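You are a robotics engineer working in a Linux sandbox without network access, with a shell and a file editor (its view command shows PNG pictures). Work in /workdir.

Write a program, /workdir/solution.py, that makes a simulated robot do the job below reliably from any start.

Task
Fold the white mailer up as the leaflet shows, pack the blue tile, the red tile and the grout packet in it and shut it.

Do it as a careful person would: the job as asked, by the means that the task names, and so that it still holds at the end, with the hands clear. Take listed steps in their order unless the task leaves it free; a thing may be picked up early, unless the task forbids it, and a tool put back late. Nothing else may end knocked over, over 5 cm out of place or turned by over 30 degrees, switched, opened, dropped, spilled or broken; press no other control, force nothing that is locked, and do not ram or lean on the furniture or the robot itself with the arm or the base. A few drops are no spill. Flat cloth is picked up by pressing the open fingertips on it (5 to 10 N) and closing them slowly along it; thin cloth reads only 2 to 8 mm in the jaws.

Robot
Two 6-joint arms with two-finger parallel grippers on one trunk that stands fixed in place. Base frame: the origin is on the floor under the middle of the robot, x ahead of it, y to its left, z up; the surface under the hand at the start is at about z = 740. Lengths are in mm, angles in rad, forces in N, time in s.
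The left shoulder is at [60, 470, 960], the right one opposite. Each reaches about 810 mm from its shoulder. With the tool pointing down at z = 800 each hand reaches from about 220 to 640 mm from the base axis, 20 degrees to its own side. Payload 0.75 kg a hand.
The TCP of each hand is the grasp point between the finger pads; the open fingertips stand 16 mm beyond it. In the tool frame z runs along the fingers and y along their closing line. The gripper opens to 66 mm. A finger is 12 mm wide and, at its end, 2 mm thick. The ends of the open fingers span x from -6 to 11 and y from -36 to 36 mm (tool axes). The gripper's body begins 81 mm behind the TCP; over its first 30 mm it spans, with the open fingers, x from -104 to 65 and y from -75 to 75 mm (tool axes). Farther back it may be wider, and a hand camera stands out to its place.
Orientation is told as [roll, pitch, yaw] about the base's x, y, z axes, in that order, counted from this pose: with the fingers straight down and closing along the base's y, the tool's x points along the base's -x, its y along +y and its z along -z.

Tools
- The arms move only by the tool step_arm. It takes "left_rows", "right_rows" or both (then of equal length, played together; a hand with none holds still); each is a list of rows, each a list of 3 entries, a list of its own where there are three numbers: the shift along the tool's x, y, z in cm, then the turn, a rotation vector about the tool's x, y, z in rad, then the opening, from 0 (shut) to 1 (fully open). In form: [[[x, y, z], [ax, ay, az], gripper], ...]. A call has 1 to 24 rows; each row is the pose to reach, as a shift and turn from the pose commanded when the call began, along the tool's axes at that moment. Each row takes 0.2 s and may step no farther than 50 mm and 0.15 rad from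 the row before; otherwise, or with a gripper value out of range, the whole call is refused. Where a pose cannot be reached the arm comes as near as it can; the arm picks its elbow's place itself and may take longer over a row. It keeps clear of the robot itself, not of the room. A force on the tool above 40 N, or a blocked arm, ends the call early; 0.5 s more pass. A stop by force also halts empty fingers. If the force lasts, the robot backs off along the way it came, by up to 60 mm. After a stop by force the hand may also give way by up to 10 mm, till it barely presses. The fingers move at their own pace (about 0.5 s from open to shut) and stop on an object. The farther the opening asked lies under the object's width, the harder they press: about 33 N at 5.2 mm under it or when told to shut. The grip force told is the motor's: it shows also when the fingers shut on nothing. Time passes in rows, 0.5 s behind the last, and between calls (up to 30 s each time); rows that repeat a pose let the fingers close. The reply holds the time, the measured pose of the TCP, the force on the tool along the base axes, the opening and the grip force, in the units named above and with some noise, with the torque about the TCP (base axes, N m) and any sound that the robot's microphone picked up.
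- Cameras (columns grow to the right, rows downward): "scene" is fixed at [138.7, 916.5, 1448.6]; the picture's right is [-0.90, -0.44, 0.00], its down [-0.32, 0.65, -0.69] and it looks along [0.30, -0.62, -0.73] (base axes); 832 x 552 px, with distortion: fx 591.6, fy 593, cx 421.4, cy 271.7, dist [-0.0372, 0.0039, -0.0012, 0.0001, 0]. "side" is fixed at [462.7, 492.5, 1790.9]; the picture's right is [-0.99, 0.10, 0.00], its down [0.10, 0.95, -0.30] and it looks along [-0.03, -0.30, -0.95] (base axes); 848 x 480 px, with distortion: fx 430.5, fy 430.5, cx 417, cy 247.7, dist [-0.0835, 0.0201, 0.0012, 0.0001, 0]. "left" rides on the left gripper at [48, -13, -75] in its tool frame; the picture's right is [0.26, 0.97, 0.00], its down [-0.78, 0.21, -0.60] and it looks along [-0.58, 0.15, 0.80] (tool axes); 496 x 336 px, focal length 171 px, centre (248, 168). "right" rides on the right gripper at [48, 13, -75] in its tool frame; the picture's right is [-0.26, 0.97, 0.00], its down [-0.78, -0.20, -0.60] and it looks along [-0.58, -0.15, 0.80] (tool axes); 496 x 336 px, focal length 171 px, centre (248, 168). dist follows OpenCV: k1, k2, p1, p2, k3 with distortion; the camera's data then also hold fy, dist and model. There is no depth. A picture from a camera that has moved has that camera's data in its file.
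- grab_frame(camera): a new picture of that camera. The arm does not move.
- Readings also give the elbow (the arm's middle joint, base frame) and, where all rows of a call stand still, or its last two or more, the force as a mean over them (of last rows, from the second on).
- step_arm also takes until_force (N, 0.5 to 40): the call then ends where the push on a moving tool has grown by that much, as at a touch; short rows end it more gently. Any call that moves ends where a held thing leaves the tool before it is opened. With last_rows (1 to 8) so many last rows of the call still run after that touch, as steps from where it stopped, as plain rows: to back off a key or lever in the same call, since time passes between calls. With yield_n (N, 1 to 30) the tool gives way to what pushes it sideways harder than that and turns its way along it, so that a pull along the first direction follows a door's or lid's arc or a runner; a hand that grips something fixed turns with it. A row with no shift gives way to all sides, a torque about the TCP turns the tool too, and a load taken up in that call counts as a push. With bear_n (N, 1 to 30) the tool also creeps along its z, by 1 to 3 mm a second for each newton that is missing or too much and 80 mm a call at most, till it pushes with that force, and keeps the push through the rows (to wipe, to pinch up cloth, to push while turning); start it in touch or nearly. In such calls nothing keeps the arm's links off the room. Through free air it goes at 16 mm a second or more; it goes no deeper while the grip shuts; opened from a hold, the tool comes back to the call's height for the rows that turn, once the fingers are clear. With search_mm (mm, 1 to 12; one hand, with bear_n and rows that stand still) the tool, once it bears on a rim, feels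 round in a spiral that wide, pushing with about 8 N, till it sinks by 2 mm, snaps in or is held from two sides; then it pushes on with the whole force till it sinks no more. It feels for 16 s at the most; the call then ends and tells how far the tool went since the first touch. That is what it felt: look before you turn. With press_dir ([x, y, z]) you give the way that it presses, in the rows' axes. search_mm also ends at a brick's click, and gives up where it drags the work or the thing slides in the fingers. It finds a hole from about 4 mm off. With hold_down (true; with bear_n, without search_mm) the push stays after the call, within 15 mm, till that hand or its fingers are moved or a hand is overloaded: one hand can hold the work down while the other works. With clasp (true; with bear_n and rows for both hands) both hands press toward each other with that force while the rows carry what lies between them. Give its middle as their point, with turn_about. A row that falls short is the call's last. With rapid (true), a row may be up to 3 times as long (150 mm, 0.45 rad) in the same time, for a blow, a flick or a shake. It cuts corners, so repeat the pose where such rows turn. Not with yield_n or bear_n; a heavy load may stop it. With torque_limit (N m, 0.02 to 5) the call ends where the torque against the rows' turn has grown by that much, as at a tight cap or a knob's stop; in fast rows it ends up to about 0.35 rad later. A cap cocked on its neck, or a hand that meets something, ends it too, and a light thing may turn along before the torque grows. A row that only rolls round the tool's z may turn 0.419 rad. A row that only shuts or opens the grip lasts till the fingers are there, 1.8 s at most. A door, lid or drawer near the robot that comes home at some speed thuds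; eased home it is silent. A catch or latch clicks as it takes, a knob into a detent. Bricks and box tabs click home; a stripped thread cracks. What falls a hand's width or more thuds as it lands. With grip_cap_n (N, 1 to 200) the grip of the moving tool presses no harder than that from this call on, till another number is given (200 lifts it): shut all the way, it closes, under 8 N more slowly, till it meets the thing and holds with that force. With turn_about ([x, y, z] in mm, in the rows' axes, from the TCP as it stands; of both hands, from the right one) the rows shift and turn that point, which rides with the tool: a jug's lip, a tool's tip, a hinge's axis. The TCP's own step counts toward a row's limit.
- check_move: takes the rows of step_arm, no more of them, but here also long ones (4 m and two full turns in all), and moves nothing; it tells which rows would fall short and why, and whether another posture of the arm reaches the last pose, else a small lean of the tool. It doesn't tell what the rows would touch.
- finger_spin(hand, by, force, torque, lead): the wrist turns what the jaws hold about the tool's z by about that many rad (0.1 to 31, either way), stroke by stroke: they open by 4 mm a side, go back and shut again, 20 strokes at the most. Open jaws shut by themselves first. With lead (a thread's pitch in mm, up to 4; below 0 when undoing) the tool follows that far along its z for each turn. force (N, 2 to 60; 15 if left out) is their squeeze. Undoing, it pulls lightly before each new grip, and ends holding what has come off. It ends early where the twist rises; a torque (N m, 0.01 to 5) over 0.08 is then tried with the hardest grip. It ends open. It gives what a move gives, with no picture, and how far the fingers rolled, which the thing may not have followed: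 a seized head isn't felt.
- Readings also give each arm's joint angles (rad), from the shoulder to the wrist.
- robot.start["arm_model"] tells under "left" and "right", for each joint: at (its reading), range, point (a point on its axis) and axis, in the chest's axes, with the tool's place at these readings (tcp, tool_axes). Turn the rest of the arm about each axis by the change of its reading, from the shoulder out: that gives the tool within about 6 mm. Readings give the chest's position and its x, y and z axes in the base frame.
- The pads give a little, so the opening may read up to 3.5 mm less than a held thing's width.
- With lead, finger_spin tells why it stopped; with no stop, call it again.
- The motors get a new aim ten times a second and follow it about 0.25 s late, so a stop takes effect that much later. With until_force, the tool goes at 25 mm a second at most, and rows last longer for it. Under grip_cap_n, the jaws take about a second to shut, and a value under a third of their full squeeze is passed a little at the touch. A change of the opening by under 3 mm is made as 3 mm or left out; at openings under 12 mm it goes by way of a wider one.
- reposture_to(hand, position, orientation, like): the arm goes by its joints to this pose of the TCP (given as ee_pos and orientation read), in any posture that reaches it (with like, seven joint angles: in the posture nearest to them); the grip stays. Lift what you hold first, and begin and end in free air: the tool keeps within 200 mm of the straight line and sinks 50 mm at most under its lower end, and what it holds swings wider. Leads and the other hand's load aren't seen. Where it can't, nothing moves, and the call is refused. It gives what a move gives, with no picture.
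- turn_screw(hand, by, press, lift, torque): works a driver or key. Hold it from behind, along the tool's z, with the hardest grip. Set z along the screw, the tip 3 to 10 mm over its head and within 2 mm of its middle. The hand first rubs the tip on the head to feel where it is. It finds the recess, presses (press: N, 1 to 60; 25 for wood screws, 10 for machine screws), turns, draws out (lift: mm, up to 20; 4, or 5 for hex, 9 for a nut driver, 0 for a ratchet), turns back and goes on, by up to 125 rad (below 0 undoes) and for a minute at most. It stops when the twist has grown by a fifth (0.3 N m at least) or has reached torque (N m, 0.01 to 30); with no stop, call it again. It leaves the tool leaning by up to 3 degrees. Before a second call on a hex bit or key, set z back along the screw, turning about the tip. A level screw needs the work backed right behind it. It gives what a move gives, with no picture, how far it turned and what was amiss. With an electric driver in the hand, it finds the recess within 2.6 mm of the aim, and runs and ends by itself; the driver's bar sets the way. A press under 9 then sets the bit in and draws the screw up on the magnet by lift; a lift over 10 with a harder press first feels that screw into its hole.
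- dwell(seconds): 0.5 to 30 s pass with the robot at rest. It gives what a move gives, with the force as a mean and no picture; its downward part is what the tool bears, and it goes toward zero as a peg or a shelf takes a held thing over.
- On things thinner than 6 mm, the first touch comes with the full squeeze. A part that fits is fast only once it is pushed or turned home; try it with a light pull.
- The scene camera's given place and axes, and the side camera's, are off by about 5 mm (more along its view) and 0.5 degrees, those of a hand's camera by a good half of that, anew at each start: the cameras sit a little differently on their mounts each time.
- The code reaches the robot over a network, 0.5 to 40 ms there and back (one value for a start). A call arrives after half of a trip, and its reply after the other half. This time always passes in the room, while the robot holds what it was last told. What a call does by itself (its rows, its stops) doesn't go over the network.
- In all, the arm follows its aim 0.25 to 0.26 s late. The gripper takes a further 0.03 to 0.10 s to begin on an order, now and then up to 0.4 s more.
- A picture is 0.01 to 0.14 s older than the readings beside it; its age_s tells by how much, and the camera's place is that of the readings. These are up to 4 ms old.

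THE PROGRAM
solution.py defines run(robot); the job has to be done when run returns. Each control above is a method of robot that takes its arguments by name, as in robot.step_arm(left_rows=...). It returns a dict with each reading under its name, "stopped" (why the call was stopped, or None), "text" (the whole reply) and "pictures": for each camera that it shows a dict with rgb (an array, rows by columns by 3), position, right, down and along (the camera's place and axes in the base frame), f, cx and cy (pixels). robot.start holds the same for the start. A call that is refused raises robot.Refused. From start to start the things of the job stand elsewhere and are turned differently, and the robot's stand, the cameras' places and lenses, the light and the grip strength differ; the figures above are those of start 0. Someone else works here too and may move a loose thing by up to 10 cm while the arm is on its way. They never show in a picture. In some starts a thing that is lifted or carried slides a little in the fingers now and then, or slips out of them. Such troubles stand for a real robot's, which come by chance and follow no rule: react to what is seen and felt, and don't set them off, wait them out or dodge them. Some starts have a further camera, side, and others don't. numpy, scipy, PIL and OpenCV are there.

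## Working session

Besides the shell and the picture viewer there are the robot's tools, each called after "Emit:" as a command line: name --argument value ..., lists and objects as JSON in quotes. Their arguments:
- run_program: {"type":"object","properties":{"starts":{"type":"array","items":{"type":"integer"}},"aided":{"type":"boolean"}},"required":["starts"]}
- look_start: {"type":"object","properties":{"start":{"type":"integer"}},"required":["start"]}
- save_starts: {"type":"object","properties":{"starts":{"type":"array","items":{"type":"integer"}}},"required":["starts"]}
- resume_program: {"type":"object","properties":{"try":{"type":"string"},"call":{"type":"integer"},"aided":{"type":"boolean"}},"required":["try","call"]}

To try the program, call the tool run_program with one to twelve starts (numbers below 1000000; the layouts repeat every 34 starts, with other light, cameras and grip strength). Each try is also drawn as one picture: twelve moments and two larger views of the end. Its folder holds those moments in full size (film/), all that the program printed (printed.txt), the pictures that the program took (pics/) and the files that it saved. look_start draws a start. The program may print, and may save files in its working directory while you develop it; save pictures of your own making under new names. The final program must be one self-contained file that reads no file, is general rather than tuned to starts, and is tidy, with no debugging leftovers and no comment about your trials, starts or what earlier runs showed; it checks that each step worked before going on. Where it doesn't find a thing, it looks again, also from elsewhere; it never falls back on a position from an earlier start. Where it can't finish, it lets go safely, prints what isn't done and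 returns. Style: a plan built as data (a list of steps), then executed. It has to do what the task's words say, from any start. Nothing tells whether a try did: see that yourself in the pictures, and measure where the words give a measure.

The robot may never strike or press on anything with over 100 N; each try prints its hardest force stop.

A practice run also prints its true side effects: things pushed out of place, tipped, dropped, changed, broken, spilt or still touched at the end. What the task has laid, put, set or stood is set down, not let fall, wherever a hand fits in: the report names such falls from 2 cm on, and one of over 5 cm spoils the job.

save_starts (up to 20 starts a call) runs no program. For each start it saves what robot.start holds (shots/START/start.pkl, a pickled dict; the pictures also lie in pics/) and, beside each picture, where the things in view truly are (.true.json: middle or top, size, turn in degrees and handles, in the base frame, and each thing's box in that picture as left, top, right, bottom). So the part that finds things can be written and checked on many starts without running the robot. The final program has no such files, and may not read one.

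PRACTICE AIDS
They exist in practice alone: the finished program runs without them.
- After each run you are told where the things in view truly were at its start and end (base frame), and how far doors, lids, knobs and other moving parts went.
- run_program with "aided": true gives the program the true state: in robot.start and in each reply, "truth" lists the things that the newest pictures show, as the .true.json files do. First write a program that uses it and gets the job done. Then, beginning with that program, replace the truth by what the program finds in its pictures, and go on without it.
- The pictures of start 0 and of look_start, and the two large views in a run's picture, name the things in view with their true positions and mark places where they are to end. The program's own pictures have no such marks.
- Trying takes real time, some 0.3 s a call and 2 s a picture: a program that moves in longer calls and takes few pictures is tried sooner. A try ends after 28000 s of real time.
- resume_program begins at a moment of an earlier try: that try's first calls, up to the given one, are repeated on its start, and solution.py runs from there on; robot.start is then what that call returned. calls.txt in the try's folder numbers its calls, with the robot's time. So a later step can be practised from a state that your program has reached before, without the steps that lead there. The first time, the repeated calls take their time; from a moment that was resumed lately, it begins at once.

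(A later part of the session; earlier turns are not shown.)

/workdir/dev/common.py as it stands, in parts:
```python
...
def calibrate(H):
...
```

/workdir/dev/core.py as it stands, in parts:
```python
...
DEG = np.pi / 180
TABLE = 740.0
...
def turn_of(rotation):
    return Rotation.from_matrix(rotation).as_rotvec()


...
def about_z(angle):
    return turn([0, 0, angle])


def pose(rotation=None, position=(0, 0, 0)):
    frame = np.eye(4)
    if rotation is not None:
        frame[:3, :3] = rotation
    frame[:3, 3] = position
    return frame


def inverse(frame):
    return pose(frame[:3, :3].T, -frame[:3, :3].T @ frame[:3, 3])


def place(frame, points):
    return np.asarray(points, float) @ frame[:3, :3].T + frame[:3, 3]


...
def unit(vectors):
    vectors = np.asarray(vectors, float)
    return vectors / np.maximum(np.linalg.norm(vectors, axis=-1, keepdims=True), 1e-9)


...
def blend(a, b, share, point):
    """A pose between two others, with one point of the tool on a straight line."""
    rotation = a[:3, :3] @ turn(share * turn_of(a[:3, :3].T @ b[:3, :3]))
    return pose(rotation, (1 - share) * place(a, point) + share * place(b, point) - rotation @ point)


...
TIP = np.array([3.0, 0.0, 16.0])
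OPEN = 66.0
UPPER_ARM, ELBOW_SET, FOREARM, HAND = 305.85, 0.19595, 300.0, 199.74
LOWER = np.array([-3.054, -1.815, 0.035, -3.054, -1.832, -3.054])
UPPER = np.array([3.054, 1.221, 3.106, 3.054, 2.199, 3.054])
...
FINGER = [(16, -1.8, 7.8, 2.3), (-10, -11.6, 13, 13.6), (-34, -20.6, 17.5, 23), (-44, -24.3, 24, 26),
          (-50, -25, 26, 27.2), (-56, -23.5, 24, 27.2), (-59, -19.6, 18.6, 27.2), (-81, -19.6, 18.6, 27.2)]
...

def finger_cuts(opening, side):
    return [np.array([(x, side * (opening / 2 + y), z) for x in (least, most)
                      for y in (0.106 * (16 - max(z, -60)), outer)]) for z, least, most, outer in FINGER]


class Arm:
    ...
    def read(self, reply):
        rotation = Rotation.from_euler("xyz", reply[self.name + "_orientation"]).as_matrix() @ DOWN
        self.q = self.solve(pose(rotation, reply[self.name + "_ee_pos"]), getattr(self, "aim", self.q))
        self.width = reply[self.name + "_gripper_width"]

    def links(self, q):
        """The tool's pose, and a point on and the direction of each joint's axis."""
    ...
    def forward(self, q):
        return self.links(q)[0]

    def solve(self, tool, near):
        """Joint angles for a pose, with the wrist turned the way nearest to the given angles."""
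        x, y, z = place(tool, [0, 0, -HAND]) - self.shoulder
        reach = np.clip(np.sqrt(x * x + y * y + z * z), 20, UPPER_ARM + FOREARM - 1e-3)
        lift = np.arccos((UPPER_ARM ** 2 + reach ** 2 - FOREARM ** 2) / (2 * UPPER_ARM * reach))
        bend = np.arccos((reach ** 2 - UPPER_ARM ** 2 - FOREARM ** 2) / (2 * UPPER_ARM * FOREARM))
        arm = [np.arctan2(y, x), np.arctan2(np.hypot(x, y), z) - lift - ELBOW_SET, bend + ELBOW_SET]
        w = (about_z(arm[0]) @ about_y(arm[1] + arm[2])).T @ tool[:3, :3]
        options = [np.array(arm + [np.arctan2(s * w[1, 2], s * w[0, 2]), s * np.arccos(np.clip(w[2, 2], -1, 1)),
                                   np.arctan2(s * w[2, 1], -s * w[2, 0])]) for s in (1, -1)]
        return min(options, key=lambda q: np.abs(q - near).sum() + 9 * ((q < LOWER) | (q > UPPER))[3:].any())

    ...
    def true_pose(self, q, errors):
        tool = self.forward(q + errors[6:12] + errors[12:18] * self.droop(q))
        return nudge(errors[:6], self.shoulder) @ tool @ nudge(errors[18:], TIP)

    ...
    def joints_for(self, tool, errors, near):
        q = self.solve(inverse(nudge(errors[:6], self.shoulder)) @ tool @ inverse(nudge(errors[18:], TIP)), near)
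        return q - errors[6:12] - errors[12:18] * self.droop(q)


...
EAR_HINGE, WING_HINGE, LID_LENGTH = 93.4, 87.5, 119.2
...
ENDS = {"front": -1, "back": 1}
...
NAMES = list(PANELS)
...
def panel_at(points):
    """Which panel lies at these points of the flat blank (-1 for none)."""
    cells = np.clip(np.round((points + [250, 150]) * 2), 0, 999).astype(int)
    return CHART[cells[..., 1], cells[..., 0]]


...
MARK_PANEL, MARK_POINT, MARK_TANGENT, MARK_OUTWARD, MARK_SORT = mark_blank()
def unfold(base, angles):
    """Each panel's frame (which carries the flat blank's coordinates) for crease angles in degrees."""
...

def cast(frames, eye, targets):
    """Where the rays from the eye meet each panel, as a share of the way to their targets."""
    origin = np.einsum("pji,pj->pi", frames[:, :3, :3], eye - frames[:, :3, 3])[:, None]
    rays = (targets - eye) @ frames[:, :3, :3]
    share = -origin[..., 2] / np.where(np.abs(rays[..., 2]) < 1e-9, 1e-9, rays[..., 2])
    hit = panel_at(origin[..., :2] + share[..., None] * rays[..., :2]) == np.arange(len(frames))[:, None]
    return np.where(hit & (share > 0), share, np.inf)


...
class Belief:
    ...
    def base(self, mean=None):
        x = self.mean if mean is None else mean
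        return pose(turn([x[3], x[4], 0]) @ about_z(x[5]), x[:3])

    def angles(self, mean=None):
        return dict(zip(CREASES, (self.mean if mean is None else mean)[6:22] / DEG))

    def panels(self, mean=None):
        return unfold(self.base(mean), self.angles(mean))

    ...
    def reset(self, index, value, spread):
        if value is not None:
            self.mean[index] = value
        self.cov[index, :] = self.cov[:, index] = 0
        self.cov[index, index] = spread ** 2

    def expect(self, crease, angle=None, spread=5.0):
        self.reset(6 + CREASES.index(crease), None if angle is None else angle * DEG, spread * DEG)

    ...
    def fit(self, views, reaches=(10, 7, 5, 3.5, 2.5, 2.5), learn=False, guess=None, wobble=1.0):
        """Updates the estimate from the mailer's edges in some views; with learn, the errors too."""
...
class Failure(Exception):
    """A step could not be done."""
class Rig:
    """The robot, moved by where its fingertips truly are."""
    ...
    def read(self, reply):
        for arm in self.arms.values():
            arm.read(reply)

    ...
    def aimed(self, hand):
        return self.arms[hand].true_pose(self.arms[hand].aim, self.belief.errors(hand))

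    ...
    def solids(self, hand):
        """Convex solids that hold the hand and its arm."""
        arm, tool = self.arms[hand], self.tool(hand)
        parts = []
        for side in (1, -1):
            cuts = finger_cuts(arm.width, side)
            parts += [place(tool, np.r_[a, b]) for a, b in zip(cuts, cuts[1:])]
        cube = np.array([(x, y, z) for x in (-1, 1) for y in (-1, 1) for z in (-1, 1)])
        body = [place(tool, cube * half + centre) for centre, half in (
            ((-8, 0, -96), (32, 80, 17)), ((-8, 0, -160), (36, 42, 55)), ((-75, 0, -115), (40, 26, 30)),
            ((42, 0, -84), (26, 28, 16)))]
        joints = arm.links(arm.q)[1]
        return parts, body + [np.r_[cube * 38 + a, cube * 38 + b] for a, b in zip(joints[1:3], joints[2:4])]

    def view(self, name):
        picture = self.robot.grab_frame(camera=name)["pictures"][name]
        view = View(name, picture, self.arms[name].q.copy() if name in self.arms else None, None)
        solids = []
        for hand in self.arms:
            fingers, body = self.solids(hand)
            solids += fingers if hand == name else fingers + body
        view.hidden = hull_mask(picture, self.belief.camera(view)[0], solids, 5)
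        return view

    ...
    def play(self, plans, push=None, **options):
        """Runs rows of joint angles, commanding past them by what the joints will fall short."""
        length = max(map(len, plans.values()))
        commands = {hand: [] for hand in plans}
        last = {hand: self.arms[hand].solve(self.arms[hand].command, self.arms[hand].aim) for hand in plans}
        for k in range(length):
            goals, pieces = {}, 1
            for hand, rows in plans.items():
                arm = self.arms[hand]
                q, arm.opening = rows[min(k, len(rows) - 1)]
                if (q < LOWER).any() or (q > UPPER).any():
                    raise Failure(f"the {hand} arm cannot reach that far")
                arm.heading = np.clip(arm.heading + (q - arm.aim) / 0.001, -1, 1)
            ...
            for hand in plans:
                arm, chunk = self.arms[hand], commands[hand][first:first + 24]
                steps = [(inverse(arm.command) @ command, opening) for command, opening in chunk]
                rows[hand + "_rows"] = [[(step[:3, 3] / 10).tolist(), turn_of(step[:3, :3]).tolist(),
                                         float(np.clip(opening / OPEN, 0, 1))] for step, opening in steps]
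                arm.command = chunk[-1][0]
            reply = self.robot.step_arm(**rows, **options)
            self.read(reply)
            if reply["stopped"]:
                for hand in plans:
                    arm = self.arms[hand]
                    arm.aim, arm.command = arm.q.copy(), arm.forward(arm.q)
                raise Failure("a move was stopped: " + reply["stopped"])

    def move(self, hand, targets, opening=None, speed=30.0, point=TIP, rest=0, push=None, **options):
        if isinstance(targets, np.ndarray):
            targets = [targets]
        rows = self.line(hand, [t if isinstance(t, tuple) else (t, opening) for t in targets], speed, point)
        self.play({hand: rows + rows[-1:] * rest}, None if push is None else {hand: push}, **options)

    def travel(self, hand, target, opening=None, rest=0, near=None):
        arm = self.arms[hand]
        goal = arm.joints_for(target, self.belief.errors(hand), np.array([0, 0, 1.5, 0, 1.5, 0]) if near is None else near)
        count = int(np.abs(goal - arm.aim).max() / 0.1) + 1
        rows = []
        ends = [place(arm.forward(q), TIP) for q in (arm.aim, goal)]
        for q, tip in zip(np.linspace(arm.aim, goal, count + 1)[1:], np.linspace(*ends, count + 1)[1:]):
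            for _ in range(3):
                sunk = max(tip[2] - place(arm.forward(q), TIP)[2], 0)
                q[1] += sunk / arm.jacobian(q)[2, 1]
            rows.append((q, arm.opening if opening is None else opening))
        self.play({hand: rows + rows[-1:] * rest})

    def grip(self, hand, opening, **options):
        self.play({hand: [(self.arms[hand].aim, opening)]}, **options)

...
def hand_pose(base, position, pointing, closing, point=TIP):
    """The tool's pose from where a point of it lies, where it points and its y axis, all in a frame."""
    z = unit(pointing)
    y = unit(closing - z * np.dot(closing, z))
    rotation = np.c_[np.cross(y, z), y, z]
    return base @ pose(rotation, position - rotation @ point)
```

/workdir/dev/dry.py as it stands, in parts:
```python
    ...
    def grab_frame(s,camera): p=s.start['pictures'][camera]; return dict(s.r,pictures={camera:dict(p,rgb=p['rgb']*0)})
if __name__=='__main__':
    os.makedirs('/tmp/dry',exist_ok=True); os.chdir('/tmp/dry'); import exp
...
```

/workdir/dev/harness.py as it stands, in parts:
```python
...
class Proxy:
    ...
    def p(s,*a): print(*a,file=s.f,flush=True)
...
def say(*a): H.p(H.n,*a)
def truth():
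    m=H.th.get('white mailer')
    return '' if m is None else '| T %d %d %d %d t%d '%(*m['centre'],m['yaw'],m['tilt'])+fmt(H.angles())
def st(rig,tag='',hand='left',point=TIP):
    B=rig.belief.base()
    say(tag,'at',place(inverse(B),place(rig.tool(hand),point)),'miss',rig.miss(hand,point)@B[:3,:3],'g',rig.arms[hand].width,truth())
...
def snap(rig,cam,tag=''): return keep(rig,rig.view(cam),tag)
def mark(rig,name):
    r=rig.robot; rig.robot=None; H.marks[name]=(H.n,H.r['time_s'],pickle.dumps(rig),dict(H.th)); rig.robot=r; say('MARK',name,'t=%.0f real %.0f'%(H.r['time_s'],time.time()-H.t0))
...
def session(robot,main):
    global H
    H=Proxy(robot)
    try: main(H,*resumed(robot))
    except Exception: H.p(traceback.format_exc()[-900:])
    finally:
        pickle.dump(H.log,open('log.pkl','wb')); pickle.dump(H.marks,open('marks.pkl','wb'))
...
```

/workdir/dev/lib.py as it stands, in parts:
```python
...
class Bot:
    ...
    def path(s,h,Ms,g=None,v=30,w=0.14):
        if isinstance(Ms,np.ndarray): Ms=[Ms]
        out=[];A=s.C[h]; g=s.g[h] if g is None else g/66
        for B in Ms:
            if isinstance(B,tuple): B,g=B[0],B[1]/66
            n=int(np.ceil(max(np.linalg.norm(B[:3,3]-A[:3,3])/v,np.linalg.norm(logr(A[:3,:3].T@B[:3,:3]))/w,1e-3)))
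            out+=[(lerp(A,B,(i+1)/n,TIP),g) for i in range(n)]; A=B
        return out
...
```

```bash
cd /workdir/dev
python3 - <<'E'
s=open('core.py').read()
s=s.replace('''def finger_cuts(''','''# Boxes that hold the rest of the hand: centre and half size.
BODY = np.array([((-8, 0, -96), (32, 80, 17)), ((-8, 0, -160), (36, 42, 55)), ((-75, 0, -115), (40, 26, 30)),
                 ((42, 0, -84), (26, 28, 16))], float)
CUBE = np.array([(x, y, z) for x in (-1, 1) for y in (-1, 1) for z in (-1, 1)])
STAND_FRONT, STAND_TOP = 175.0, 840.0


def hand_boxes(opening):
    """Centres and half sizes of boxes that hold the hand and its finger on the +y side."""
    levels = np.array([16, 10, 2, -8, -20, -34, -50, -81])
    z, least, most, outer = np.array(FINGER[4::-1]).T
    low = np.c_[np.interp(levels[1:], z, least), np.full(7, opening / 2), levels[1:]]
    high = np.c_[np.interp(levels[1:], z, most), opening / 2 + np.interp(levels[1:], z, outer), levels[:-1]]
    return np.r_[(low + high) / 2, BODY[:, 0]], np.r_[(high - low) / 2, BODY[:, 1]]


def finger_cuts(''',1)
a=s.index("        cube = np.array([(x, y, z)"); b=s.index("    def view(self, name)")
s=s[:a]+'''        body = [place(tool, CUBE * half + centre) for centre, half in BODY]
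        joints = arm.links(arm.q)[1]
        return parts, body + [np.r_[CUBE * 38 + a, CUBE * 38 + b] for a, b in zip(joints[1:3], joints[2:4])]

    def cloud(self, hand):
        """Points spread over a hand and its arm."""
        fingers, body = self.solids(hand)
        shares = np.linspace(0, 1, 5)[:, None, None, None]
        return np.unique(np.concatenate(fingers + [(shares * c + (1 - shares) * c[:, None]).reshape(-1, 3)
                                                   for c in body]).round(), axis=0)

    def gap(self, hand, q, opening, points):
        """The least distance of an arm from some points, from the table and from the robot's stand."""
        if (q < LOWER).any() or (q > UPPER).any():
            return -np.inf
        arm = self.arms[hand]
        tool = arm.true_pose(q, self.belief.errors(hand))
        centres, halves = hand_boxes(opening)
        corners = (centres[:, None] + CUBE * halves[:, None]).reshape(-1, 3)
        corners = place(tool, np.r_[corners, corners * [1, -1, 1]])
        elbow, wrist = arm.links(q)[1][2:4]
        forearm = np.linspace(elbow, wrist, 9) - [30, 0, 30]
        low = np.r_[corners, forearm]
        gaps = [low[:, 2].min() - TABLE, np.maximum(low[:, 0] - STAND_FRONT, low[:, 2] - STAND_TOP).min()]
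        share = np.clip((points - elbow) @ (wrist - elbow) / FOREARM ** 2, 0, 1)[:, None]
        gaps.append(np.linalg.norm(points - elbow - share * (wrist - elbow), axis=1).min(initial=np.inf) - 40)
        local = place(inverse(tool), points)
        local[:, 1] = np.abs(local[:, 1])
        local = local[(np.abs(local - [-25, 0, -100]) < [150, 140, 175]).all(1)]
        outside = np.abs(local[:, None] - centres) - halves
        gaps.append((np.linalg.norm(np.maximum(outside, 0), axis=2) + np.minimum(outside.max(2), 0)).min(initial=60))
        return min(gaps)

'''+s[b:]
s=s.replace('''            if reply["stopped"]:
                for hand in plans:
                    arm = self.arms[hand]
                    arm.aim, arm.command = arm.q.copy(), arm.forward(arm.q)
                raise Failure("a move was stopped: " + reply["stopped"])
''','''            self.heard += reply["text"]
            if reply["stopped"] or "out of reach" in reply["text"]:
                for hand in plans:
                    arm = self.arms[hand]
                    arm.aim, arm.command = arm.q.copy(), arm.forward(arm.q)
                raise Failure("a move was stopped: " + (reply["stopped"] or "out of reach"))
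''')
s=s.replace('''        length = max(map(len, plans.values()))
''','''        length = max(map(len, plans.values()))
        self.heard = ""
''')
a=s.index("    def travel("); b=s.index("    def grip(")
s=s[:a]+'''    def joints(self, hand, target):
        return self.arms[hand].joints_for(target, self.belief.errors(hand), np.array([0, 0, 1.5, 0, 1.5, 0]))

    def routes(self, hand, target):
        """Ways to a pose as rows of joint angles, from the most direct to the highest."""
        arm, errors = self.arms[hand], self.belief.errors(hand)

        def rise(frame, q, height):
            rows = [q]
            for lift in np.arange(20, height - place(frame, TIP)[2] + 20, 20):
                raised = pose(None, [0, 0, lift]) @ frame
                wrist = place(raised, [0, 0, -HAND]) - arm.shoulder
                spare = np.sqrt(max(UPPER_ARM + FOREARM - 15, 0) ** 2 - wrist[2] ** 2) - np.hypot(*wrist[:2])
                raised[:2, 3] += unit(wrist[:2]) * min(spare, 0)
                rows.append(arm.joints_for(raised, errors, rows[-1]))
            return rows

        goal = self.joints(hand, target)
        for height in TABLE + np.array([0, 80, 130, 180, 230, 290, 350]):
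            up, down = rise(self.aimed(hand), arm.aim, height), rise(target, goal, height)[::-1]
            count = int(np.abs((down[0] - up[-1]) * [1.6, 1.6, 1.3, 1, 1, 1]).max() / 0.1) + 1
            yield up[1:] + list(np.linspace(up[-1], down[0], count + 1)[1:]) + down[1:]

    def travel(self, hand, target, opening=None, points=np.zeros((0, 3)), rest=0):
        """Takes a hand to a pose by a way that is clear of some points and of the other arm."""
        arm = self.arms[hand]
        opening = arm.opening if opening is None else opening
        points = np.r_[points, self.cloud(OTHER[hand])]
        ends = [(q, self.gap(hand, q, opening, points)) for q in (arm.aim, self.joints(hand, target))]
        if ends[1][1] < 0:
            raise Failure(f"the {hand} hand has no room there")
        for rows in self.routes(hand, target):
            if all(self.gap(hand, q, opening, points) >= min([18] + [gap - 2 + 20 * np.abs(q - end).max()
                                                                     for end, gap in ends]) for q in rows):
                return self.play({hand: [(q, opening) for q in rows + rows[-1:] * rest]})
        raise Failure(f"the {hand} hand finds no clear way")

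'''+s[b:]
s=s.replace('''OPEN = 66.0
''','''OPEN = 66.0
OTHER = {"left": "right", "right": "left"}
''',1)
s=s.replace('''def cast(frames''','''def card_cloud(panels):
    """Points spread over the mailer."""
    flat = np.mgrid[-240:241:15, -135:316:15].reshape(2, -1).T
    flat = flat[panel_at(flat) >= 0]
    owners = np.r_[MARK_PANEL[::2], panel_at(flat)]
    points = np.r_[MARK_POINT[::2, :2], flat]
    frames = np.array([panels[name] for name in NAMES])[owners]
    return np.einsum("nij,nj->ni", frames[:, :3, :2], points) + frames[:, :3, 3]


def cast(frames''',1)
open('core.py','w').write(s)
E
cat > plan.py <<'E'
from core import *

U, V, W = np.eye(3)
EAR_LENGTH, INNER_HINGE, INNER_EDGE = 57.2, 168.7, 235.0


def slant(angle, towards):
    """The direction that leans from straight down towards another by so many degrees."""
    return np.sin(angle * DEG) * np.asarray(towards) - np.cos(angle * DEG) * W


def steps(first, last, size):
    return np.linspace(first, last, int(np.ceil(abs(last - first) / size)) + 1)


def pad(opening, side=1):
    """The inner edge of one fingertip."""
    return TIP + [0, side * opening / 2, 0]


class Job:
    def __init__(self, rig):
        self.rig, self.belief = rig, rig.belief

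    def at(self, position, pointing, closing, point=TIP):
        return hand_pose(self.belief.base(), position, pointing, np.asarray(closing, float), point)

    def local(self, name, **angles):
        """A panel's frame in the mailer's, with some creases at other angles."""
        return unfold(np.eye(4), {**self.belief.angles(), **angles})[name]

    def obstacles(self):
        return card_cloud(self.belief.panels())

    def go(self, hand, target, opening=None, rest=0):
        self.rig.travel(hand, target, opening, self.obstacles(), rest)

    def back_off(self, hand, distance, lift=0, opening=None):
        self.rig.move(hand, pose(None, [0, 0, lift]) @ self.rig.aimed(hand) @ pose(None, [0, 0, -distance]), opening, 15)

    def look(self, *cameras):
        pass

    def lift_flap(self, s, hinge, edge, v, spin):
        """Presses one fingertip on a flat flap's crease, nips its edge with the other and tips it up."""
        rig, press = self.rig, [0, 0, -4]
        pivot = pad(55.2, -1) - [0, edge - hinge - EAR_LENGTH, 0]

        def tool(height, roll):
            return self.at([s * hinge, v, height], slant(roll, s * U), spin * s * U, pivot * [1, spin, 1])

        self.go("left", tool(45, 0), OPEN, 2)
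        self.look("left")
        rig.move("left", [tool(10, -1.3), tool(0, -1.3)], speed=6)
        rig.move("left", tool(0, -1.3), push=press)
        rig.move("left", tool(0, -1.3), 53, push=press)
        rig.move("left", [tool(0, 42), tool(0, 19)], speed=5, push=press, point=pivot * [1, spin, 1])
        rig.move("left", tool(0, 19), OPEN, push=press)
        rig.move("left", [tool(3, 19), pose(None, self.belief.base()[:3, :3] @ (-45 * slant(10, s * U))) @ tool(3, 19)], speed=10, rest=1)

    def raise_wall(self, end):
        rig, e, ear = self.rig, ENDS[end], f"left {end} ear"
        self.lift_flap(-1, EAR_HINGE, EAR_HINGE + EAR_LENGTH, e * 88, 1)
        self.belief.expect(ear, 18)
        self.look("left")

        def tool(wall, flap=None, out=0):
            dip = np.interp(wall, [30, 130], [38, 22])
            if flap is None:
                flap = np.arctan(np.cos(wall * DEG) * np.tan(dip * DEG)) / DEG
            frame = self.local(ear, **{end: wall, ear: flap})
            return self.at(place(frame, [-133, e * 98, 0]), slant(90 - dip, U), e * frame[:3, 2], TIP + [0, 0, out])

        flap = self.belief.angles()[ear]
        self.go("left", tool(0, flap + 3, 40), 20, 2)
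        self.look("left")
        rig.move("left", tool(0, flap + 3), speed=8)
        rig.move("left", [(tool(0, flap + 6), 8), (tool(0, 30), 0), (tool(0, 34), 0)], speed=4, rest=2)
        self.note("gripped")
        rig.move("left", [tool(a) for a in steps(0, 90, 6)])
        self.note("90")
        rig.move("left", [tool(a) for a in steps(90, 150, 6)])
        self.note("150")
        rig.move("left", [tool(a) for a in steps(150, 82, 6)])
        self.note("82")
        rig.grip("left", 20)
        self.back_off("left", 40)
        self.belief.expect(end, 78)
        self.belief.expect(ear, 0)
        self.look("left")

    def note(self, tag):
        pass
E
cat >> common.py <<'E'
import plan
from plan import *
class Aided(Job):
    def look(self,*cams):
        H=harness.H; rig=self.rig; b=self.belief
        if H.rb.__class__.__name__=='Mock': return
        vs=[snap(rig,c,'look') for c in cams]
        m=H.th['white mailer']; b.reset(0,m['centre'][0],1.); b.reset(1,m['centre'][1],1.); b.reset(5,m['yaw']*DEG,.5*DEG)
        for k,v in H.angles().items(): b.expect(k,v,.3)
        b.fit(vs,(4,3,2.5)); say('look (%d/%d)'%(b.matched.sum(),b.seen.sum()),truth())
    def note(self,tag,hand='left',cam=None):
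        if cam: snap(self.rig,cam,tag)
        st(self.rig,tag,hand)
E
python3 - <<'E'
s=open('dry.py').read()
s=s.replace("if __name__=='__main__':","""def watch():
    play=Rig.play
    def checked(self,plans,*a,**k):
        import inspect
        for h,rows in plans.items():
            P=self.cloud(OTHER[h]); fr=[f for f in inspect.stack() if f.filename.endswith(('plan.py','exp.py'))][0]
            g=min(self.gap(h,q,o,P) for q,o in rows); arm=self.arms[h]
            low=min(place(arm.true_pose(q,self.belief.errors(h)),(BODY[:,None,0]+CUBE*BODY[:,None,1]).reshape(-1,3))[:,2].min() for q,o in rows)-TABLE
            Q=np.array([arm.aim]+[q for q,o in rows]); jump=np.abs(np.diff(Q,axis=0)).max()
            if g<-5 or low<3 or jump>.4: print(f'  ! {fr.function}:{fr.lineno} {h} gap {g:.0f} body {low:.0f} jump {jump:.2f}',Q.min(0),Q.max(0))
        return play(self,plans,*a,**k)
    Rig.play=checked
if __name__=='__main__':
    watch()""")
open('dry.py','w').write(s)
s=open('harness.py').read()
s=s.replace("except Exception: H.p(traceback.format_exc()[-900:])","except Exception as e: H.p('  File \"',' < '.join(f'{f.name}:{f.lineno}' for f in traceback.extract_tb(e.__traceback__)[:0:-1]),repr(e))")
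open('harness.py','w').write(s)
E
cat > exp.py <<'E'
from common import *
def run(robot): session(robot,main)
def main(H,rig,at):
    if rig is None: rig=calibrate(H)
    J=Aided(rig); b=rig.belief
    J.raise_wall('back'); mark(rig,'back')
    J.raise_wall('front'); mark(rig,'front')
E
python3 dry.py 5 13 cal
```

```text
call 36
  ! raise_wall:80 left gap -18 body -18 jump 0.13 [ 0.1  0.7  1.7 -1.1  1.2 -2.3] [ 0.2  0.8  1.8 -1.   1.3 -0.6]
  ! raise_wall:82 left gap -27 body -27 jump 0.13 [ 0.2  0.8  1.8 -1.2  1.3 -0.6] [ 0.2  0.8  1.9 -1.1  1.4  0.6]
  ! raise_wall:84 left gap -27 body -27 jump 0.12 [ 0.2  0.8  1.8 -1.2  1.3 -0.8] [ 0.2  0.8  1.9 -1.1  1.4  0.6]
  ! raise_wall:86 left gap -17 body -17 jump 0.00 [ 0.2  0.8  1.8 -1.1  1.3 -0.8] [ 0.2  0.8  1.8 -1.1  1.3 -0.8]
  ! back_off:39 left gap -10 body -10 jump 0.03 [ 0.2  0.7  1.8 -1.1  1.3 -0.8] [ 0.2  0.8  1.8 -1.   1.3 -0.8]
  ! raise_wall:80 left gap -18 body -18 jump 0.11 [ 0.2  0.5  2.3 -1.2  1.  -0.3] [ 0.3  0.6  2.4 -1.1  1.2  1.4]
  ! raise_wall:82 left gap -27 body -27 jump 0.11 [ 0.3  0.6  2.2 -1.2  1.2 -1.3] [ 0.3  0.7  2.3 -1.1  1.3 -0.3]
  ! raise_wall:84 left gap -27 body -27 jump 0.11 [ 0.3  0.6  2.2 -1.2  1.2 -1.3] [ 0.3  0.7  2.3 -1.1  1.3 -0.1]
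  ! raise_wall:86 left gap -17 body -17 jump 0.00 [ 0.3  0.6  2.3 -1.1  1.2 -0.1] [ 0.3  0.6  2.3 -1.1  1.2 -0.1]
  ! back_off:39 left gap -10 body -10 jump 0.05 [ 0.3  0.5  2.3 -1.1  1.2 -0.2] [ 0.4  0.6  2.3 -1.   1.2 -0.1]
dry ok t=156
```

```bash
cd /workdir/dev; sed -i 's/slant(90 - dip, U), e \* frame/slant(90 - dip, U), -e * frame/' plan.py; python3 dry.py 5 13 cal
```

```text
call 36
  ! raise_wall:82 left gap -8 body -8 jump 3.13 [ 0.2  0.8  1.8 -1.1 -1.3 -0.1] [0.2 0.8 1.9 2.  1.3 2.9]
  ! raise_wall:84 left gap -8 body -8 jump 0.13 [ 0.2  0.7  1.8  2.  -1.3 -0.8] [ 0.2  0.8  1.9  2.1 -1.2  0.6]
  ! raise_wall:80 left gap 5 body 20 jump 3.14 [ 0.2  0.5  2.3 -1.2 -1.1 -3.1] [ 0.3  0.6  2.5  2.   1.1 -0. ]
  ! raise_wall:82 left gap -8 body -8 jump 0.11 [ 0.3  0.6  2.1  2.  -1.2 -1.3] [ 0.3  0.7  2.3  2.  -1.1 -0.3]
  ! raise_wall:84 left gap -8 body -8 jump 0.11 [ 0.2  0.6  2.1  2.  -1.2 -1.3] [ 0.3  0.7  2.3  2.  -1.1 -0.1]
dry ok t=162
```

```bash
cd /workdir/dev; python3 - <<'E'
s=open('core.py').read()
s=s.replace("return min(options, key=lambda q: np.abs(q - near).sum() + 9 * ((q < LOWER) | (q > UPPER))[3:].any())","return min(options, key=lambda q: np.abs(q - near).sum())")
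a=s.index("    def joints(self"); b=s.index("    def routes(")
s=s[:a]+'''    def postures(self, hand, path):
        """Rows of joint angles along some poses, for each way of turning the wrist that gets through."""
        arm, errors = self.arms[hand], self.belief.errors(hand)
        poses = path[:1]
        for a, b in zip(path, path[1:]):
            count = int(np.linalg.norm(turn_of(a[:3, :3].T @ b[:3, :3])) / 0.2) + 1
            poses = poses + [blend(a, b, share, TIP) for share in np.linspace(0, 1, count + 1)[1:]]
        first = arm.solve(poses[0], arm.aim)
        for q in (first, first * [1, 1, 1, 1, -1, 1] - np.pi * np.sign(first) * [0, 0, 0, 1, 0, 1]):
            rows = np.array([q := arm.joints_for(target, errors, q) for target in poses])
            if ((rows > LOWER + 0.04) & (rows < UPPER - 0.04)).all() and (np.abs(np.diff(rows, axis=0)) < 0.9).all():
                yield rows

'''+s[b:]
s=s.replace("def routes(self, hand, target):","def routes(self, hand, target, goal):").replace("        goal = self.joints(hand, target)\n","")
a=s.index("    def travel(self"); b=s.index("        for rows in self.routes(")
s=s[:a]+'''    def travel(self, hand, target, opening=None, points=np.zeros((0, 3)), rest=0, then=()):
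        """Takes a hand to a pose, clear of some points and of the other arm, and ready for further poses."""
        arm = self.arms[hand]
        opening = arm.opening if opening is None else opening
        points = np.r_[points, self.cloud(OTHER[hand])]
        posture = next(self.postures(hand, [target, *then]), None)
        if posture is None:
            raise Failure(f"the {hand} arm cannot reach that far")
        ends = [(q, self.gap(hand, q, opening, points)) for q in (arm.aim, posture[0])]
        if ends[1][1] < 0:
            raise Failure(f"the {hand} hand has no room there")
'''+s[b:].replace("self.routes(hand, target)","self.routes(hand, target, posture[0])",1)
open('core.py','w').write(s)
s=open('plan.py').read()
s=s.replace('''opening=None, rest=0):
        self.rig.travel(hand, target, opening, self.obstacles(), rest)''','''opening=None, rest=0, then=()):
        self.rig.travel(hand, target, opening, self.obstacles(), rest, then)''')
s=s.replace("tool(0, flap + 3, 40), 20, 2)","tool(0, flap + 3, 40), 20, 2, map(tool, steps(0, 150, 25)))").replace("OPEN, 2)","OPEN, 2, [tool(0, 42)])").replace("[38, 22]","[38, 27]").replace("e * 98","e * 102")
open('plan.py','w').write(s)
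E
grep -n "LOWER =" core.py; python3 dry.py 5 13 cal
```

```text
73:LOWER = np.array([-3.054, -1.815, 0.035, -3.054, -1.832, -3.054])
call 36
dry ok t=157
```

Emit:
resume_program --try "013_start5" --call 36 --aided true

```text
start 5: the program ran to its end; ended at 117 s after 20 calls; force stops 0; side effects: sample box right inner is still touched; picture: runs/018_start5/film.png
truly, at the start (base frame, mm): white mailer middle [388.0, 224.0, 741.0], turned -92.0 degrees; blue tile middle [483.0, -228.0, 757.0], turned -29.0 degrees; white mailer inside top [392.0, 223.0, 742.0], turned -92.0 degrees; red tile middle [528.0, -156.0, 757.0], turned -29.0 degrees; grout packet middle [572.0, -84.0, 758.0], turned -34.0 degrees; sample board middle [528.0, -156.0, 744.0], turned -31.0 degrees; white mailer right inner wall middle [380.0, 22.0, 741.0], turned to 0.0 degrees (shut 90.0, open 0.0); white mailer right front ear middle [290.0, 106.0, 741.0], turned to -0.0 degrees (shut 90.0, open 0.0); white mailer front wall middle [293.0, 227.0, 741.0], turned to 0.0 degrees (shut 90.0, open 0.0); white mailer right outer wall middle [383.0, 94.0, 741.0], turned to 0.0 degrees (shut 90.0, open 0.0); white mailer right wall top middle [381.0, 57.0, 741.0], turned to 0.0 degrees (shut 90.0, open 0.0); white mailer right back ear middle [477.0, 99.0, 741.0], turned to 0.0 degrees (shut 90.0, open 0.0); white mailer back wall middle [483.0, 220.0, 741.0], turned to -0.0 degrees (shut 90.0, open 0.0); white mailer left front ear middle [299.0, 348.0, 741.0], turned to -0.0 degrees (shut 90.0, open 0.0); white mailer left outer wall middle [392.0, 353.0, 741.0], turned to -0.0 degrees (shut 90.0, open 0.0); white mailer left wall top middle [394.0, 390.0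, 741.0], turned to 0.0 degrees (shut 90.0, open 0.0)
truly, at the end (base frame, mm): white mailer middle [362.0, 383.0, 757.0], turned -171.0 degrees; blue tile middle [483.0, -228.0, 757.0], turned -29.0 degrees; white mailer inside top [362.0, 379.0, 757.0], turned -171.0 degrees; red tile middle [528.0, -156.0, 757.0], turned -29.0 degrees; grout packet middle [572.0, -84.0, 758.0], turned -34.0 degrees; white mailer left outer wall middle [490.0, 402.0, 757.0], turned to 0.2 degrees (shut 90.0, open 0.0); white mailer left wall top middle [526.0, 408.0, 757.0], turned to -0.2 degrees (shut 90.0, open 0.0); white mailer left back ear middle [473.0, 308.0, 769.0], turned to 79.8 degrees (shut 90.0, open 0.0); white mailer left front ear middle [468.0, 490.0, 782.0], turned to 1.1 degrees (shut 90.0, open 0.0); white mailer left inner wall middle [562.0, 413.0, 757.0], turned to -0.1 degrees (shut 90.0, open 0.0); white mailer front wall middle [348.0, 473.0, 782.0], turned to 1.1 degrees (shut 90.0, open 0.0); white mailer back wall middle [376.0, 291.0, 742.0], turned to 16.9 degrees (shut 90.0, open 0.0); white mailer left lid wing middle [502.0, 214.0, 744.0], turned to 0.1 degrees (shut 90.0, open 0.0); white mailer lid middle [390.0, 198.0, 743.0], turned to -1.3 degrees (shut 90.0, open 0.0); white mailer right outer wall middle [233.0, 363.0, 757.0], turned to 0.2 degrees (shut 90.0, open 0.0); white mailer right front ear middle [229.0, 454.0, 782.0], turned to 1.1 degrees (shut 90.0, open 0.0)
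truly, parts that move: white mailer right inner wall turns from 90 (shut) to 0 (open) degrees: 0 at the start, 0 to 0 on the way, 0 at the end; white mailer right front ear turns from 90 (shut) to 0 (open) degrees: -0 at the start, -0 to 1.1 on the way, 1.1 at the end; white mailer front wall turns from 90 (shut) to 0 (open) degrees: 0 at the start, 0 to 1.2 on the way, 1.1 at the end; white mailer right outer wall turns from 90 (shut) to 0 (open) degrees: 0 at the start, 0 to 0.2 on the way, 0.2 at the end; white mailer right wall top turns from 90 (shut) to 0 (open) degrees: 0 at the start, 0 to 0 on the way, 0 at the end; white mailer right back ear turns from 90 (shut) to 0 (open) degrees: 0 at the start, 0 to 0.2 on the way, 0.2 at the end; white mailer back wall turns from 90 (shut) to 0 (open) degrees: -0 at the start, -0.1 to 58.1 on the way, 16.9 at the end; white mailer left front ear turns from 90 (shut) to 0 (open) degrees: -0 at the start, -0 to 1.3 on the way, 1.1 at the end
```

```bash
cd /workdir; ./last 4 .6
```

```text
09:55
36 resumed 013_start5 cal 0.2
38 look (112/112) | T 388 224 741 -92 t0 
45 look (120/120) | T 388 221 741 -93 t0 lbe=12
48 look (126/127) | T 388 221 741 -93 t0 lbe=12
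50 gripped at [-124.6  103.    25.7] miss [-1.6 -1.  -2.8] g 0.8 | T 388 220 741 -94 t0 lbe=37
51 90 at [-125.1   62.7   52.9] miss [ -7.9  -1.7 -11.1] g 5.5 | T 327 317 741 -143 t0 F=1 B=53 lbe=53
52 150 at [-128.9   33.5   36.8] miss [-0.8 -0.  -1.7] g 0.8 | T 504 421 742 101 t0 F=1 B=24 L=-2 lbe=150
53 82 at [-131.7   70.6   54.1] miss [ -1.2  -7.3 -12.2] g 0.8 | T 362 383 743 -173 t1 F=1 B=58 L=-2 lo=1 lfe=1 lbe=84
56 look (91/176) | T 362 383 757 -171 t15 F=1 B=17 L=-1 rfe=1 lfe=1 lbe=80
56 MARK back t=117 real 47
  File " travel:762 < go:36 < lift_flap:52 < raise_wall:63 < main:7 Failure('the left arm cannot reach that far')
```

```bash
cd /workdir/dev; python3 - <<'E'
s=open('plan.py').read()
s=s.replace('''    def lift_flap(''','''    def hold_blank(self):
        """Pins the blank's right end to the table with the right hand."""
        def tool(height):
            return self.at([205, 0, height], slant(52, -U), -V, [7.8, 0, 16])

        self.go("right", tool(40), OPEN, 2, [tool(0)])
        self.rig.move("right", tool(1), speed=8)
        self.rig.move("right", tool(1), push=[0, 0, -8])
        self.rig.move("right", tool(1), push=[0, 0, -18])

    def fold_ear(self, side, end):
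        """Hooks an ear's top edge with the shut fingers and swings it in, well past square."""
        rig, s, e, ear = self.rig, SIDES[side], ENDS[end], f"{side} {end} ear"

        def tool(angle, lift=0, clear=0):
            frame = self.local(ear, **{ear: angle})
            point = place(frame, [s * 141, e * 117, -8 - clear]) + (lift - 16) * W
            pointing = slant(18 if end == "back" else 0, V)
            return self.at(point + (16 - lift) * pointing * [1, 1, 0], pointing, U)

        first = self.belief.angles()[ear]
        self.go("left", tool(first, 35, 8), 0, 2, [tool(148)])
        self.look("left")
        rig.move("left", [tool(first, 0, 8)] + [tool(a) for a in steps(first, 148, 10)], speed=10)
        self.note("150", cam="left")
        rig.move("left", [tool(a) for a in steps(148, 60, 8)] + [tool(60, 40, 3)], speed=10)
        self.belief.expect(ear, 76)
        self.look("left")

    def lift_flap(''')
open('plan.py','w').write(s)
E
cat > exp.py <<'E'
from common import *
def run(robot): session(robot,main)
def main(H,rig,at):
    if rig is None: rig=calibrate(H)
    J=Aided(rig); b=rig.belief
    J.hold_blank(); J.note('clamp','right','right')
    J.raise_wall('back'); mark(rig,'back')
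    J.raise_wall('front'); mark(rig,'front')
    for s in ('left','right'):
        for e in ENDS: J.fold_ear(s,e)
    mark(rig,'ears')
E
python3 dry.py 5 13 cal
```

```text
call 36
  File " travel:765 < go:36 < fold_ear:65 < main:10 Failure('the left hand has no room there')
```

```bash
cd /workdir/dev; python3 - <<'E'
s=open('plan.py').read()
s=s.replace('''    def obstacles(self):''','''    def against(self, name, angles, spot, pointing, closing, clear=0.0):
        """The pose in which the shut fingers, their tips at a spot of a panel, touch its outer face."""
        frame = self.belief.base() @ self.local(name, **angles)
        tool = self.at(place(self.local(name, **angles), [*spot, 0]), pointing, closing)
        skin = place(inverse(frame) @ tool, SHUT_FINGERS)
        depth = skin[panel_at(skin[:, :2]) == NAMES.index(name), 2].max()
        return pose(None, -frame[:3, 2] * (depth + CARD / 2 + clear)) @ tool

    def obstacles(self):''')
s=s.replace('''def slant(''','''SHUT_FINGERS = np.concatenate([np.linspace(*finger_cuts(0, side)[0:3:2], 20).reshape(-1, 3) for side in (1, -1)])


def drawn_back(tool, distance):
    return tool @ pose(None, [0, 0, -distance])


def slant(''',1)
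a=s.index("        def tool(angle, lift=0, clear=0):"); b=s.index("        self.belief.expect(ear, 76)")
s=s[:a]+'''        def tool(angle, clear=0):
            return self.against(ear, {ear: angle}, (s * 139, e * 100), slant(32 if end == "back" else 0, V), U, clear)

        first = self.belief.angles()[ear]
        self.go("left", drawn_back(tool(first, 8), 40), 0, 2, [tool(148)])
        self.look("left")
        rig.move("left", [tool(first, 8)] + [tool(a) for a in steps(first, 150, 10)], speed=10)
        self.note("150", cam="left")
        rig.move("left", [tool(a) for a in steps(150, 65, 8)] + [drawn_back(tool(65, 3), 45)], speed=10, rest=1)
'''+s[b:]
open('plan.py','w').write(s)
E
python3 dry.py 5 13 cal
```

```text
call 36
  File " travel:765 < go:51 < fold_ear:77 < main:10 Failure('the left hand has no room there')
```

```bash
cd /workdir/dev; python3 - <<'E'
s=open('dry.py').read()
s=s.replace("    Rig.play=checked\n","""    Rig.play=checked
    travel=Rig.travel
    def told(self,hand,target,opening=None,points=np.zeros((0,3)),rest=0,then=()):
        then=list(then)
        try: return travel(self,hand,target,opening,points,rest,then)
        except Failure:
            arm=self.arms[hand]; o=arm.opening if opening is None else opening; Bi=inverse(self.belief.base())
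            for tag,q in [('from',arm.aim)]+[('to',arm.joints_for(t,self.belief.errors(hand),np.array([0,0,1.5,0,1.5,0]))) for t in [target]+then[-1:]]:
                P=np.r_[points,self.cloud(OTHER[hand])]; g=[self.gap(hand,q,o,p[None]) for p in P[::2]]; p=P[::2][np.argmin(g)]; T=arm.true_pose(q,self.belief.errors(hand))
                print(tag,q,'tip',place(Bi@T,TIP),'gap %.0f none %.0f'%(min(g),self.gap(hand,q,o,P[:0])),'box',place(Bi,p),'tool',place(inverse(T),p))
            raise
    Rig.travel=told
""")
open('dry.py','w').write(s)
E
python3 dry.py 5 13 cal
```

```text
call 36
from [-0.4  0.1  2.2  0.   0.8  2.8] tip [-127.6  -35.5   91.1] gap 31 none 60 box [-104.1  -30.8   66. ] tool [ 7.7 23.4 41.1]
to [-0.3  0.4  2.1  0.9  0.2  2. ] tip [-139.   107.1   60.3] gap -11 none 57 box [-130.1   96.   165.3] tool [ 49.2   8.9 -79. ]
to [-0.6  0.4  2.2  1.4  0.3  1.3] tip [-57.3  41.4  44.8] gap 20 none 41 box [-70.1 -75.1  67.3] tool [-83.9 -12.7 -64.8]
  File " travel:765 < told:35 < go:51 < fold_ear:77 < main:10 Failure('the left hand has no room there')
```

```bash
cd /workdir/dev; python3 - <<'E'
s=open('core.py').read()
a=s.index("def card_cloud(panels)"); b=s.index("def cast(frames")
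s=s[:a]+'''def dot_blank():
    """Points spread over the flat blank, and their panels."""
    grid = np.mgrid[-240:241:15, -135:316:15].reshape(2, -1).T
    grid = grid[panel_at(grid) >= 0]
    return np.r_[MARK_POINT[::2, :2], grid], np.r_[MARK_PANEL[::2], panel_at(grid)]


DOT_POINT, DOT_PANEL = dot_blank()


def card_cloud(panels, without=()):
    """Points spread over the mailer, but for some of its panels."""
    keep = ~np.isin(DOT_PANEL, [NAMES.index(name) for name in without])
    frames = np.array([panels[name] for name in NAMES])[DOT_PANEL[keep]]
    return np.einsum("nij,nj->ni", frames[:, :3, :2], DOT_POINT[keep]) + frames[:, :3, 3]


'''+s[b:]
s=s.replace('''            if ((rows > LOWER + 0.04) & (rows < UPPER - 0.04)).all() and (np.abs(np.diff(rows, axis=0)) < 0.9).all():
''','''            if ((rows > LOWER + 0.04) & (rows < UPPER - 0.04)).all() and (rows[:, 2] > ELBOW_SET + 0.15).all() \\
                    and (np.abs(np.diff(rows, axis=0)) < 1.5).all() and (np.abs(rows[:, 4]) > 0.22).all():
''')
a=s.index("        corners = (centres[:, None] + CUBE"); b=s.index("        share = np.clip((points - elbow)")
s=s[:a]+'''        corners = centres[:, None] + CUBE * halves[:, None]
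        corners = place(tool, np.concatenate([corners, corners * [1, -1, 1]], 1))
        elbow, wrist = arm.links(q)[1][2:4]
        hull = np.r_[corners.reshape(-1, 3), np.linspace(elbow, wrist, 9) - [30, 0, 30]]
        gaps = [corners[-len(BODY):, :, 2].min() + 8 - TABLE, corners[..., 2].min() + 20 - TABLE,
                np.maximum(hull[:, 0] - STAND_FRONT, hull[:, 2] - STAND_TOP).min()]
'''+s[b:]
open('core.py','w').write(s)
s=open('plan.py').read()
s=s.replace('''    def obstacles(self):
        return card_cloud(self.belief.panels())
''','''    def obstacles(self, angles=None, without=()):
        return card_cloud(unfold(self.belief.base(), {**self.belief.angles(), **(angles or {})}), without)

    def roomiest(self, hand, options, path, opening, without=(), enough=20.0):
        """The option whose path (poses, each with the creases' angles then) keeps farthest from all else."""
        other, clouds, best = self.rig.cloud(OTHER[hand]), None, (0.0, None)
        for option in options:
            poses, angles = zip(*path(option))
            clouds = clouds or [np.r_[self.obstacles(a, without), other] for a in angles]
            rows = next(self.rig.postures(hand, list(poses)), None)
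            if rows is not None:
                room = min(self.rig.gap(hand, q, opening, cloud) for q, cloud in zip(rows, clouds))
                best = max(best, (room, option), key=lambda pair: pair[0])
                if room >= enough:
                    break
        self.chosen(best)
        if best[1] is None:
            raise Failure(f"the {hand} hand has no room to work")
        return best[1]

    def chosen(self, best):
        pass
''')
a=s.index("        def tool(angle, clear=0):"); b=s.index("        self.belief.expect(ear, 76)")
s=s[:a]+'''        def tool(way, angle, clear=0):
            tilt, first_bearing, last_bearing, spin = way
            bearing = np.interp(angle, [0, 120], [first_bearing, last_bearing])
            towards = compass(bearing) * [-s, e, 0]
            return self.against(ear, {ear: angle}, (s * 139, e * 100), slant(tilt, towards),
                                about_z(spin * DEG) @ towards, clear)

        first = self.belief.angles()[ear]
        ways = product((20, 30, 40), (60, 30, 0), (60, 90), (-90, 90))
        way = self.roomiest("left", ways, lambda way: [(drawn_back(tool(way, first, 8), 32), {})] + [
            (tool(way, a), {ear: a}) for a in steps(first, 150, 40)], 0, [ear, end])
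        self.go("left", drawn_back(tool(way, first, 8), 32), 0, 2, [tool(way, 150)])
        self.look("left")
        rig.move("left", [tool(way, first, 8)] + [tool(way, a) for a in steps(first, 150, 10)], speed=10)
        self.note("150", cam="left")
        rig.move("left", [tool(way, a) for a in steps(150, 65, 8)] + [drawn_back(tool(way, 65, 3), 40)], speed=10, rest=1)
'''+s[b:]
s=s.replace("def slant(",'''def compass(bearing):
    return np.array([np.cos(bearing * DEG), np.sin(bearing * DEG), 0])


def slant(''',1).replace("from core import *","from core import *\nfrom itertools import product")
open('plan.py','w').write(s)
s=open('core.py').read()
s=s.replace('''        poses = path[:1]
''','''        poses, stops = path[:1], [0]
''').replace('''np.linspace(0, 1, count + 1)[1:]]
        first = arm''','''np.linspace(0, 1, count + 1)[1:]]
            stops.append(len(poses) - 1)
        first = arm''').replace("                yield rows\n","                yield rows[stops]\n")
open('core.py','w').write(s)
E
cat >> common.py <<'E'
    def chosen(self,best): say('chose %.0f'%best[0],best[1])
E
sed -i 's/if g<-5 or low<3/if g<5 or low<3/' dry.py; python3 dry.py 5 13 cal; grep chose /tmp/dry/log.txt
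```

```text
call 36
  ! go:76 left gap 3 body 35 jump 0.10 [-0.7 -0.1  2.   0.3 -1.4 -0.9] [0.3 0.5 2.5 2.3 1.4 1.3]
  ! raise_wall:150 left gap 0 body 10 jump 0.03 [ 0.2  0.5  2.5  2.  -1.   1.3] [ 0.3  0.5  2.5  2.1 -0.9  1.4]
  ! raise_wall:151 left gap 0 body 12 jump 0.01 [ 0.2  0.5  2.5  2.  -0.9  1.4] [ 0.2  0.5  2.5  2.  -0.9  1.4]
  ! raise_wall:153 left gap 1 body 21 jump 0.12 [ 0.2  0.4  2.3  2.  -1.1 -0.3] [ 0.2  0.5  2.5  2.  -0.9  1.4]
from [-0.2  0.3  2.   2.9 -1.1 -0.7] tip [-134.8  -24.6   83.9] gap 27 none 60 box [-110.    97.4  172.3] tool [ 39.5 102.3 -91.3]
to [ 0.1  0.4  2.1 -1.1  0.7  2.1] tip [-156.8   86.2   57.7] gap 13 none 60 box [-150.6   71.    47.7] tool [ 11.1 -16.3  22.2]
to [-0.7  0.4  2.3 -1.3 -0.4  0.8] tip [-56.2  43.   44.5] gap 11 none 60 box [-28.6 -75.1  67.3] tool [ 78.8 -27.5 -77.4]
  File " travel:771 < told:35 < go:76 < fold_ear:109 < main:10 Failure('the left arm cannot reach that far')

74 chose 16 (20, 30, 60, 90)
78 chose 4 (40, 30, 90, 90)
```

```bash
cd /workdir/dev; sed -i 's/0, 2, \[tool(way, 150)\])/0, 2, [tool(way, a) for a in steps(first, 150, 40)])/; s/ways = product((20, 30, 40), (60, 30, 0), (60, 90), (-90, 90))/ways = product((12, 22, 32, 42), (60, 30, 0), (30, 60, 90), (-90, 90, 0, 180))/' plan.py; sed -i "s/for e in ENDS: J.fold/for e in ('back','front'): J.fold/" exp.py; time python3 dry.py 5 13 cal; grep chose /tmp/dry/log.txt
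```

```text
call 36
  ! go:76 left gap 3 body 35 jump 0.10 [-0.7 -0.1  2.   0.3 -1.4 -0.9] [0.3 0.5 2.5 2.3 1.4 1.3]
  ! raise_wall:150 left gap 0 body 10 jump 0.03 [ 0.2  0.5  2.5  2.  -1.   1.3] [ 0.3  0.5  2.5  2.1 -0.9  1.4]
  ! raise_wall:151 left gap 0 body 12 jump 0.01 [ 0.2  0.5  2.5  2.  -0.9  1.4] [ 0.2  0.5  2.5  2.  -0.9  1.4]
  ! raise_wall:153 left gap 1 body 21 jump 0.12 [ 0.2  0.4  2.3  2.  -1.1 -0.3] [ 0.2  0.5  2.5  2.  -0.9  1.4]
from [ 0.3  0.5  2.3  2.2 -1.2 -0.2] tip [-166.7  -63.3   63.2] gap 25 none 58 box [-150.   -70.1   43.8] tool [ 9.3 -8.  40.5]
to [ 0.1  0.5  2.1 -1.2  0.7 -0.9] tip [-157.5   84.1   57.3] gap 12 none 60 box [-150.6   71.    47.7] tool [-3.8 14.9 22.7]
to [-0.2  0.4  2.2 -1.6  0.6 -0.8] tip [-56.1  43.1  44.5] gap 4 none 49 box [-135.    88.9  131.9] tool [ 27.7 -79.1 -79.4]
  File " travel:779 < told:35 < go:76 < fold_ear:109 < main:10 Failure('the left hand finds no clear way')

74 chose 4 (42, 30, 30, -90)
real	0m3.504s
user	0m3.533s
sys	0m0.064s
```

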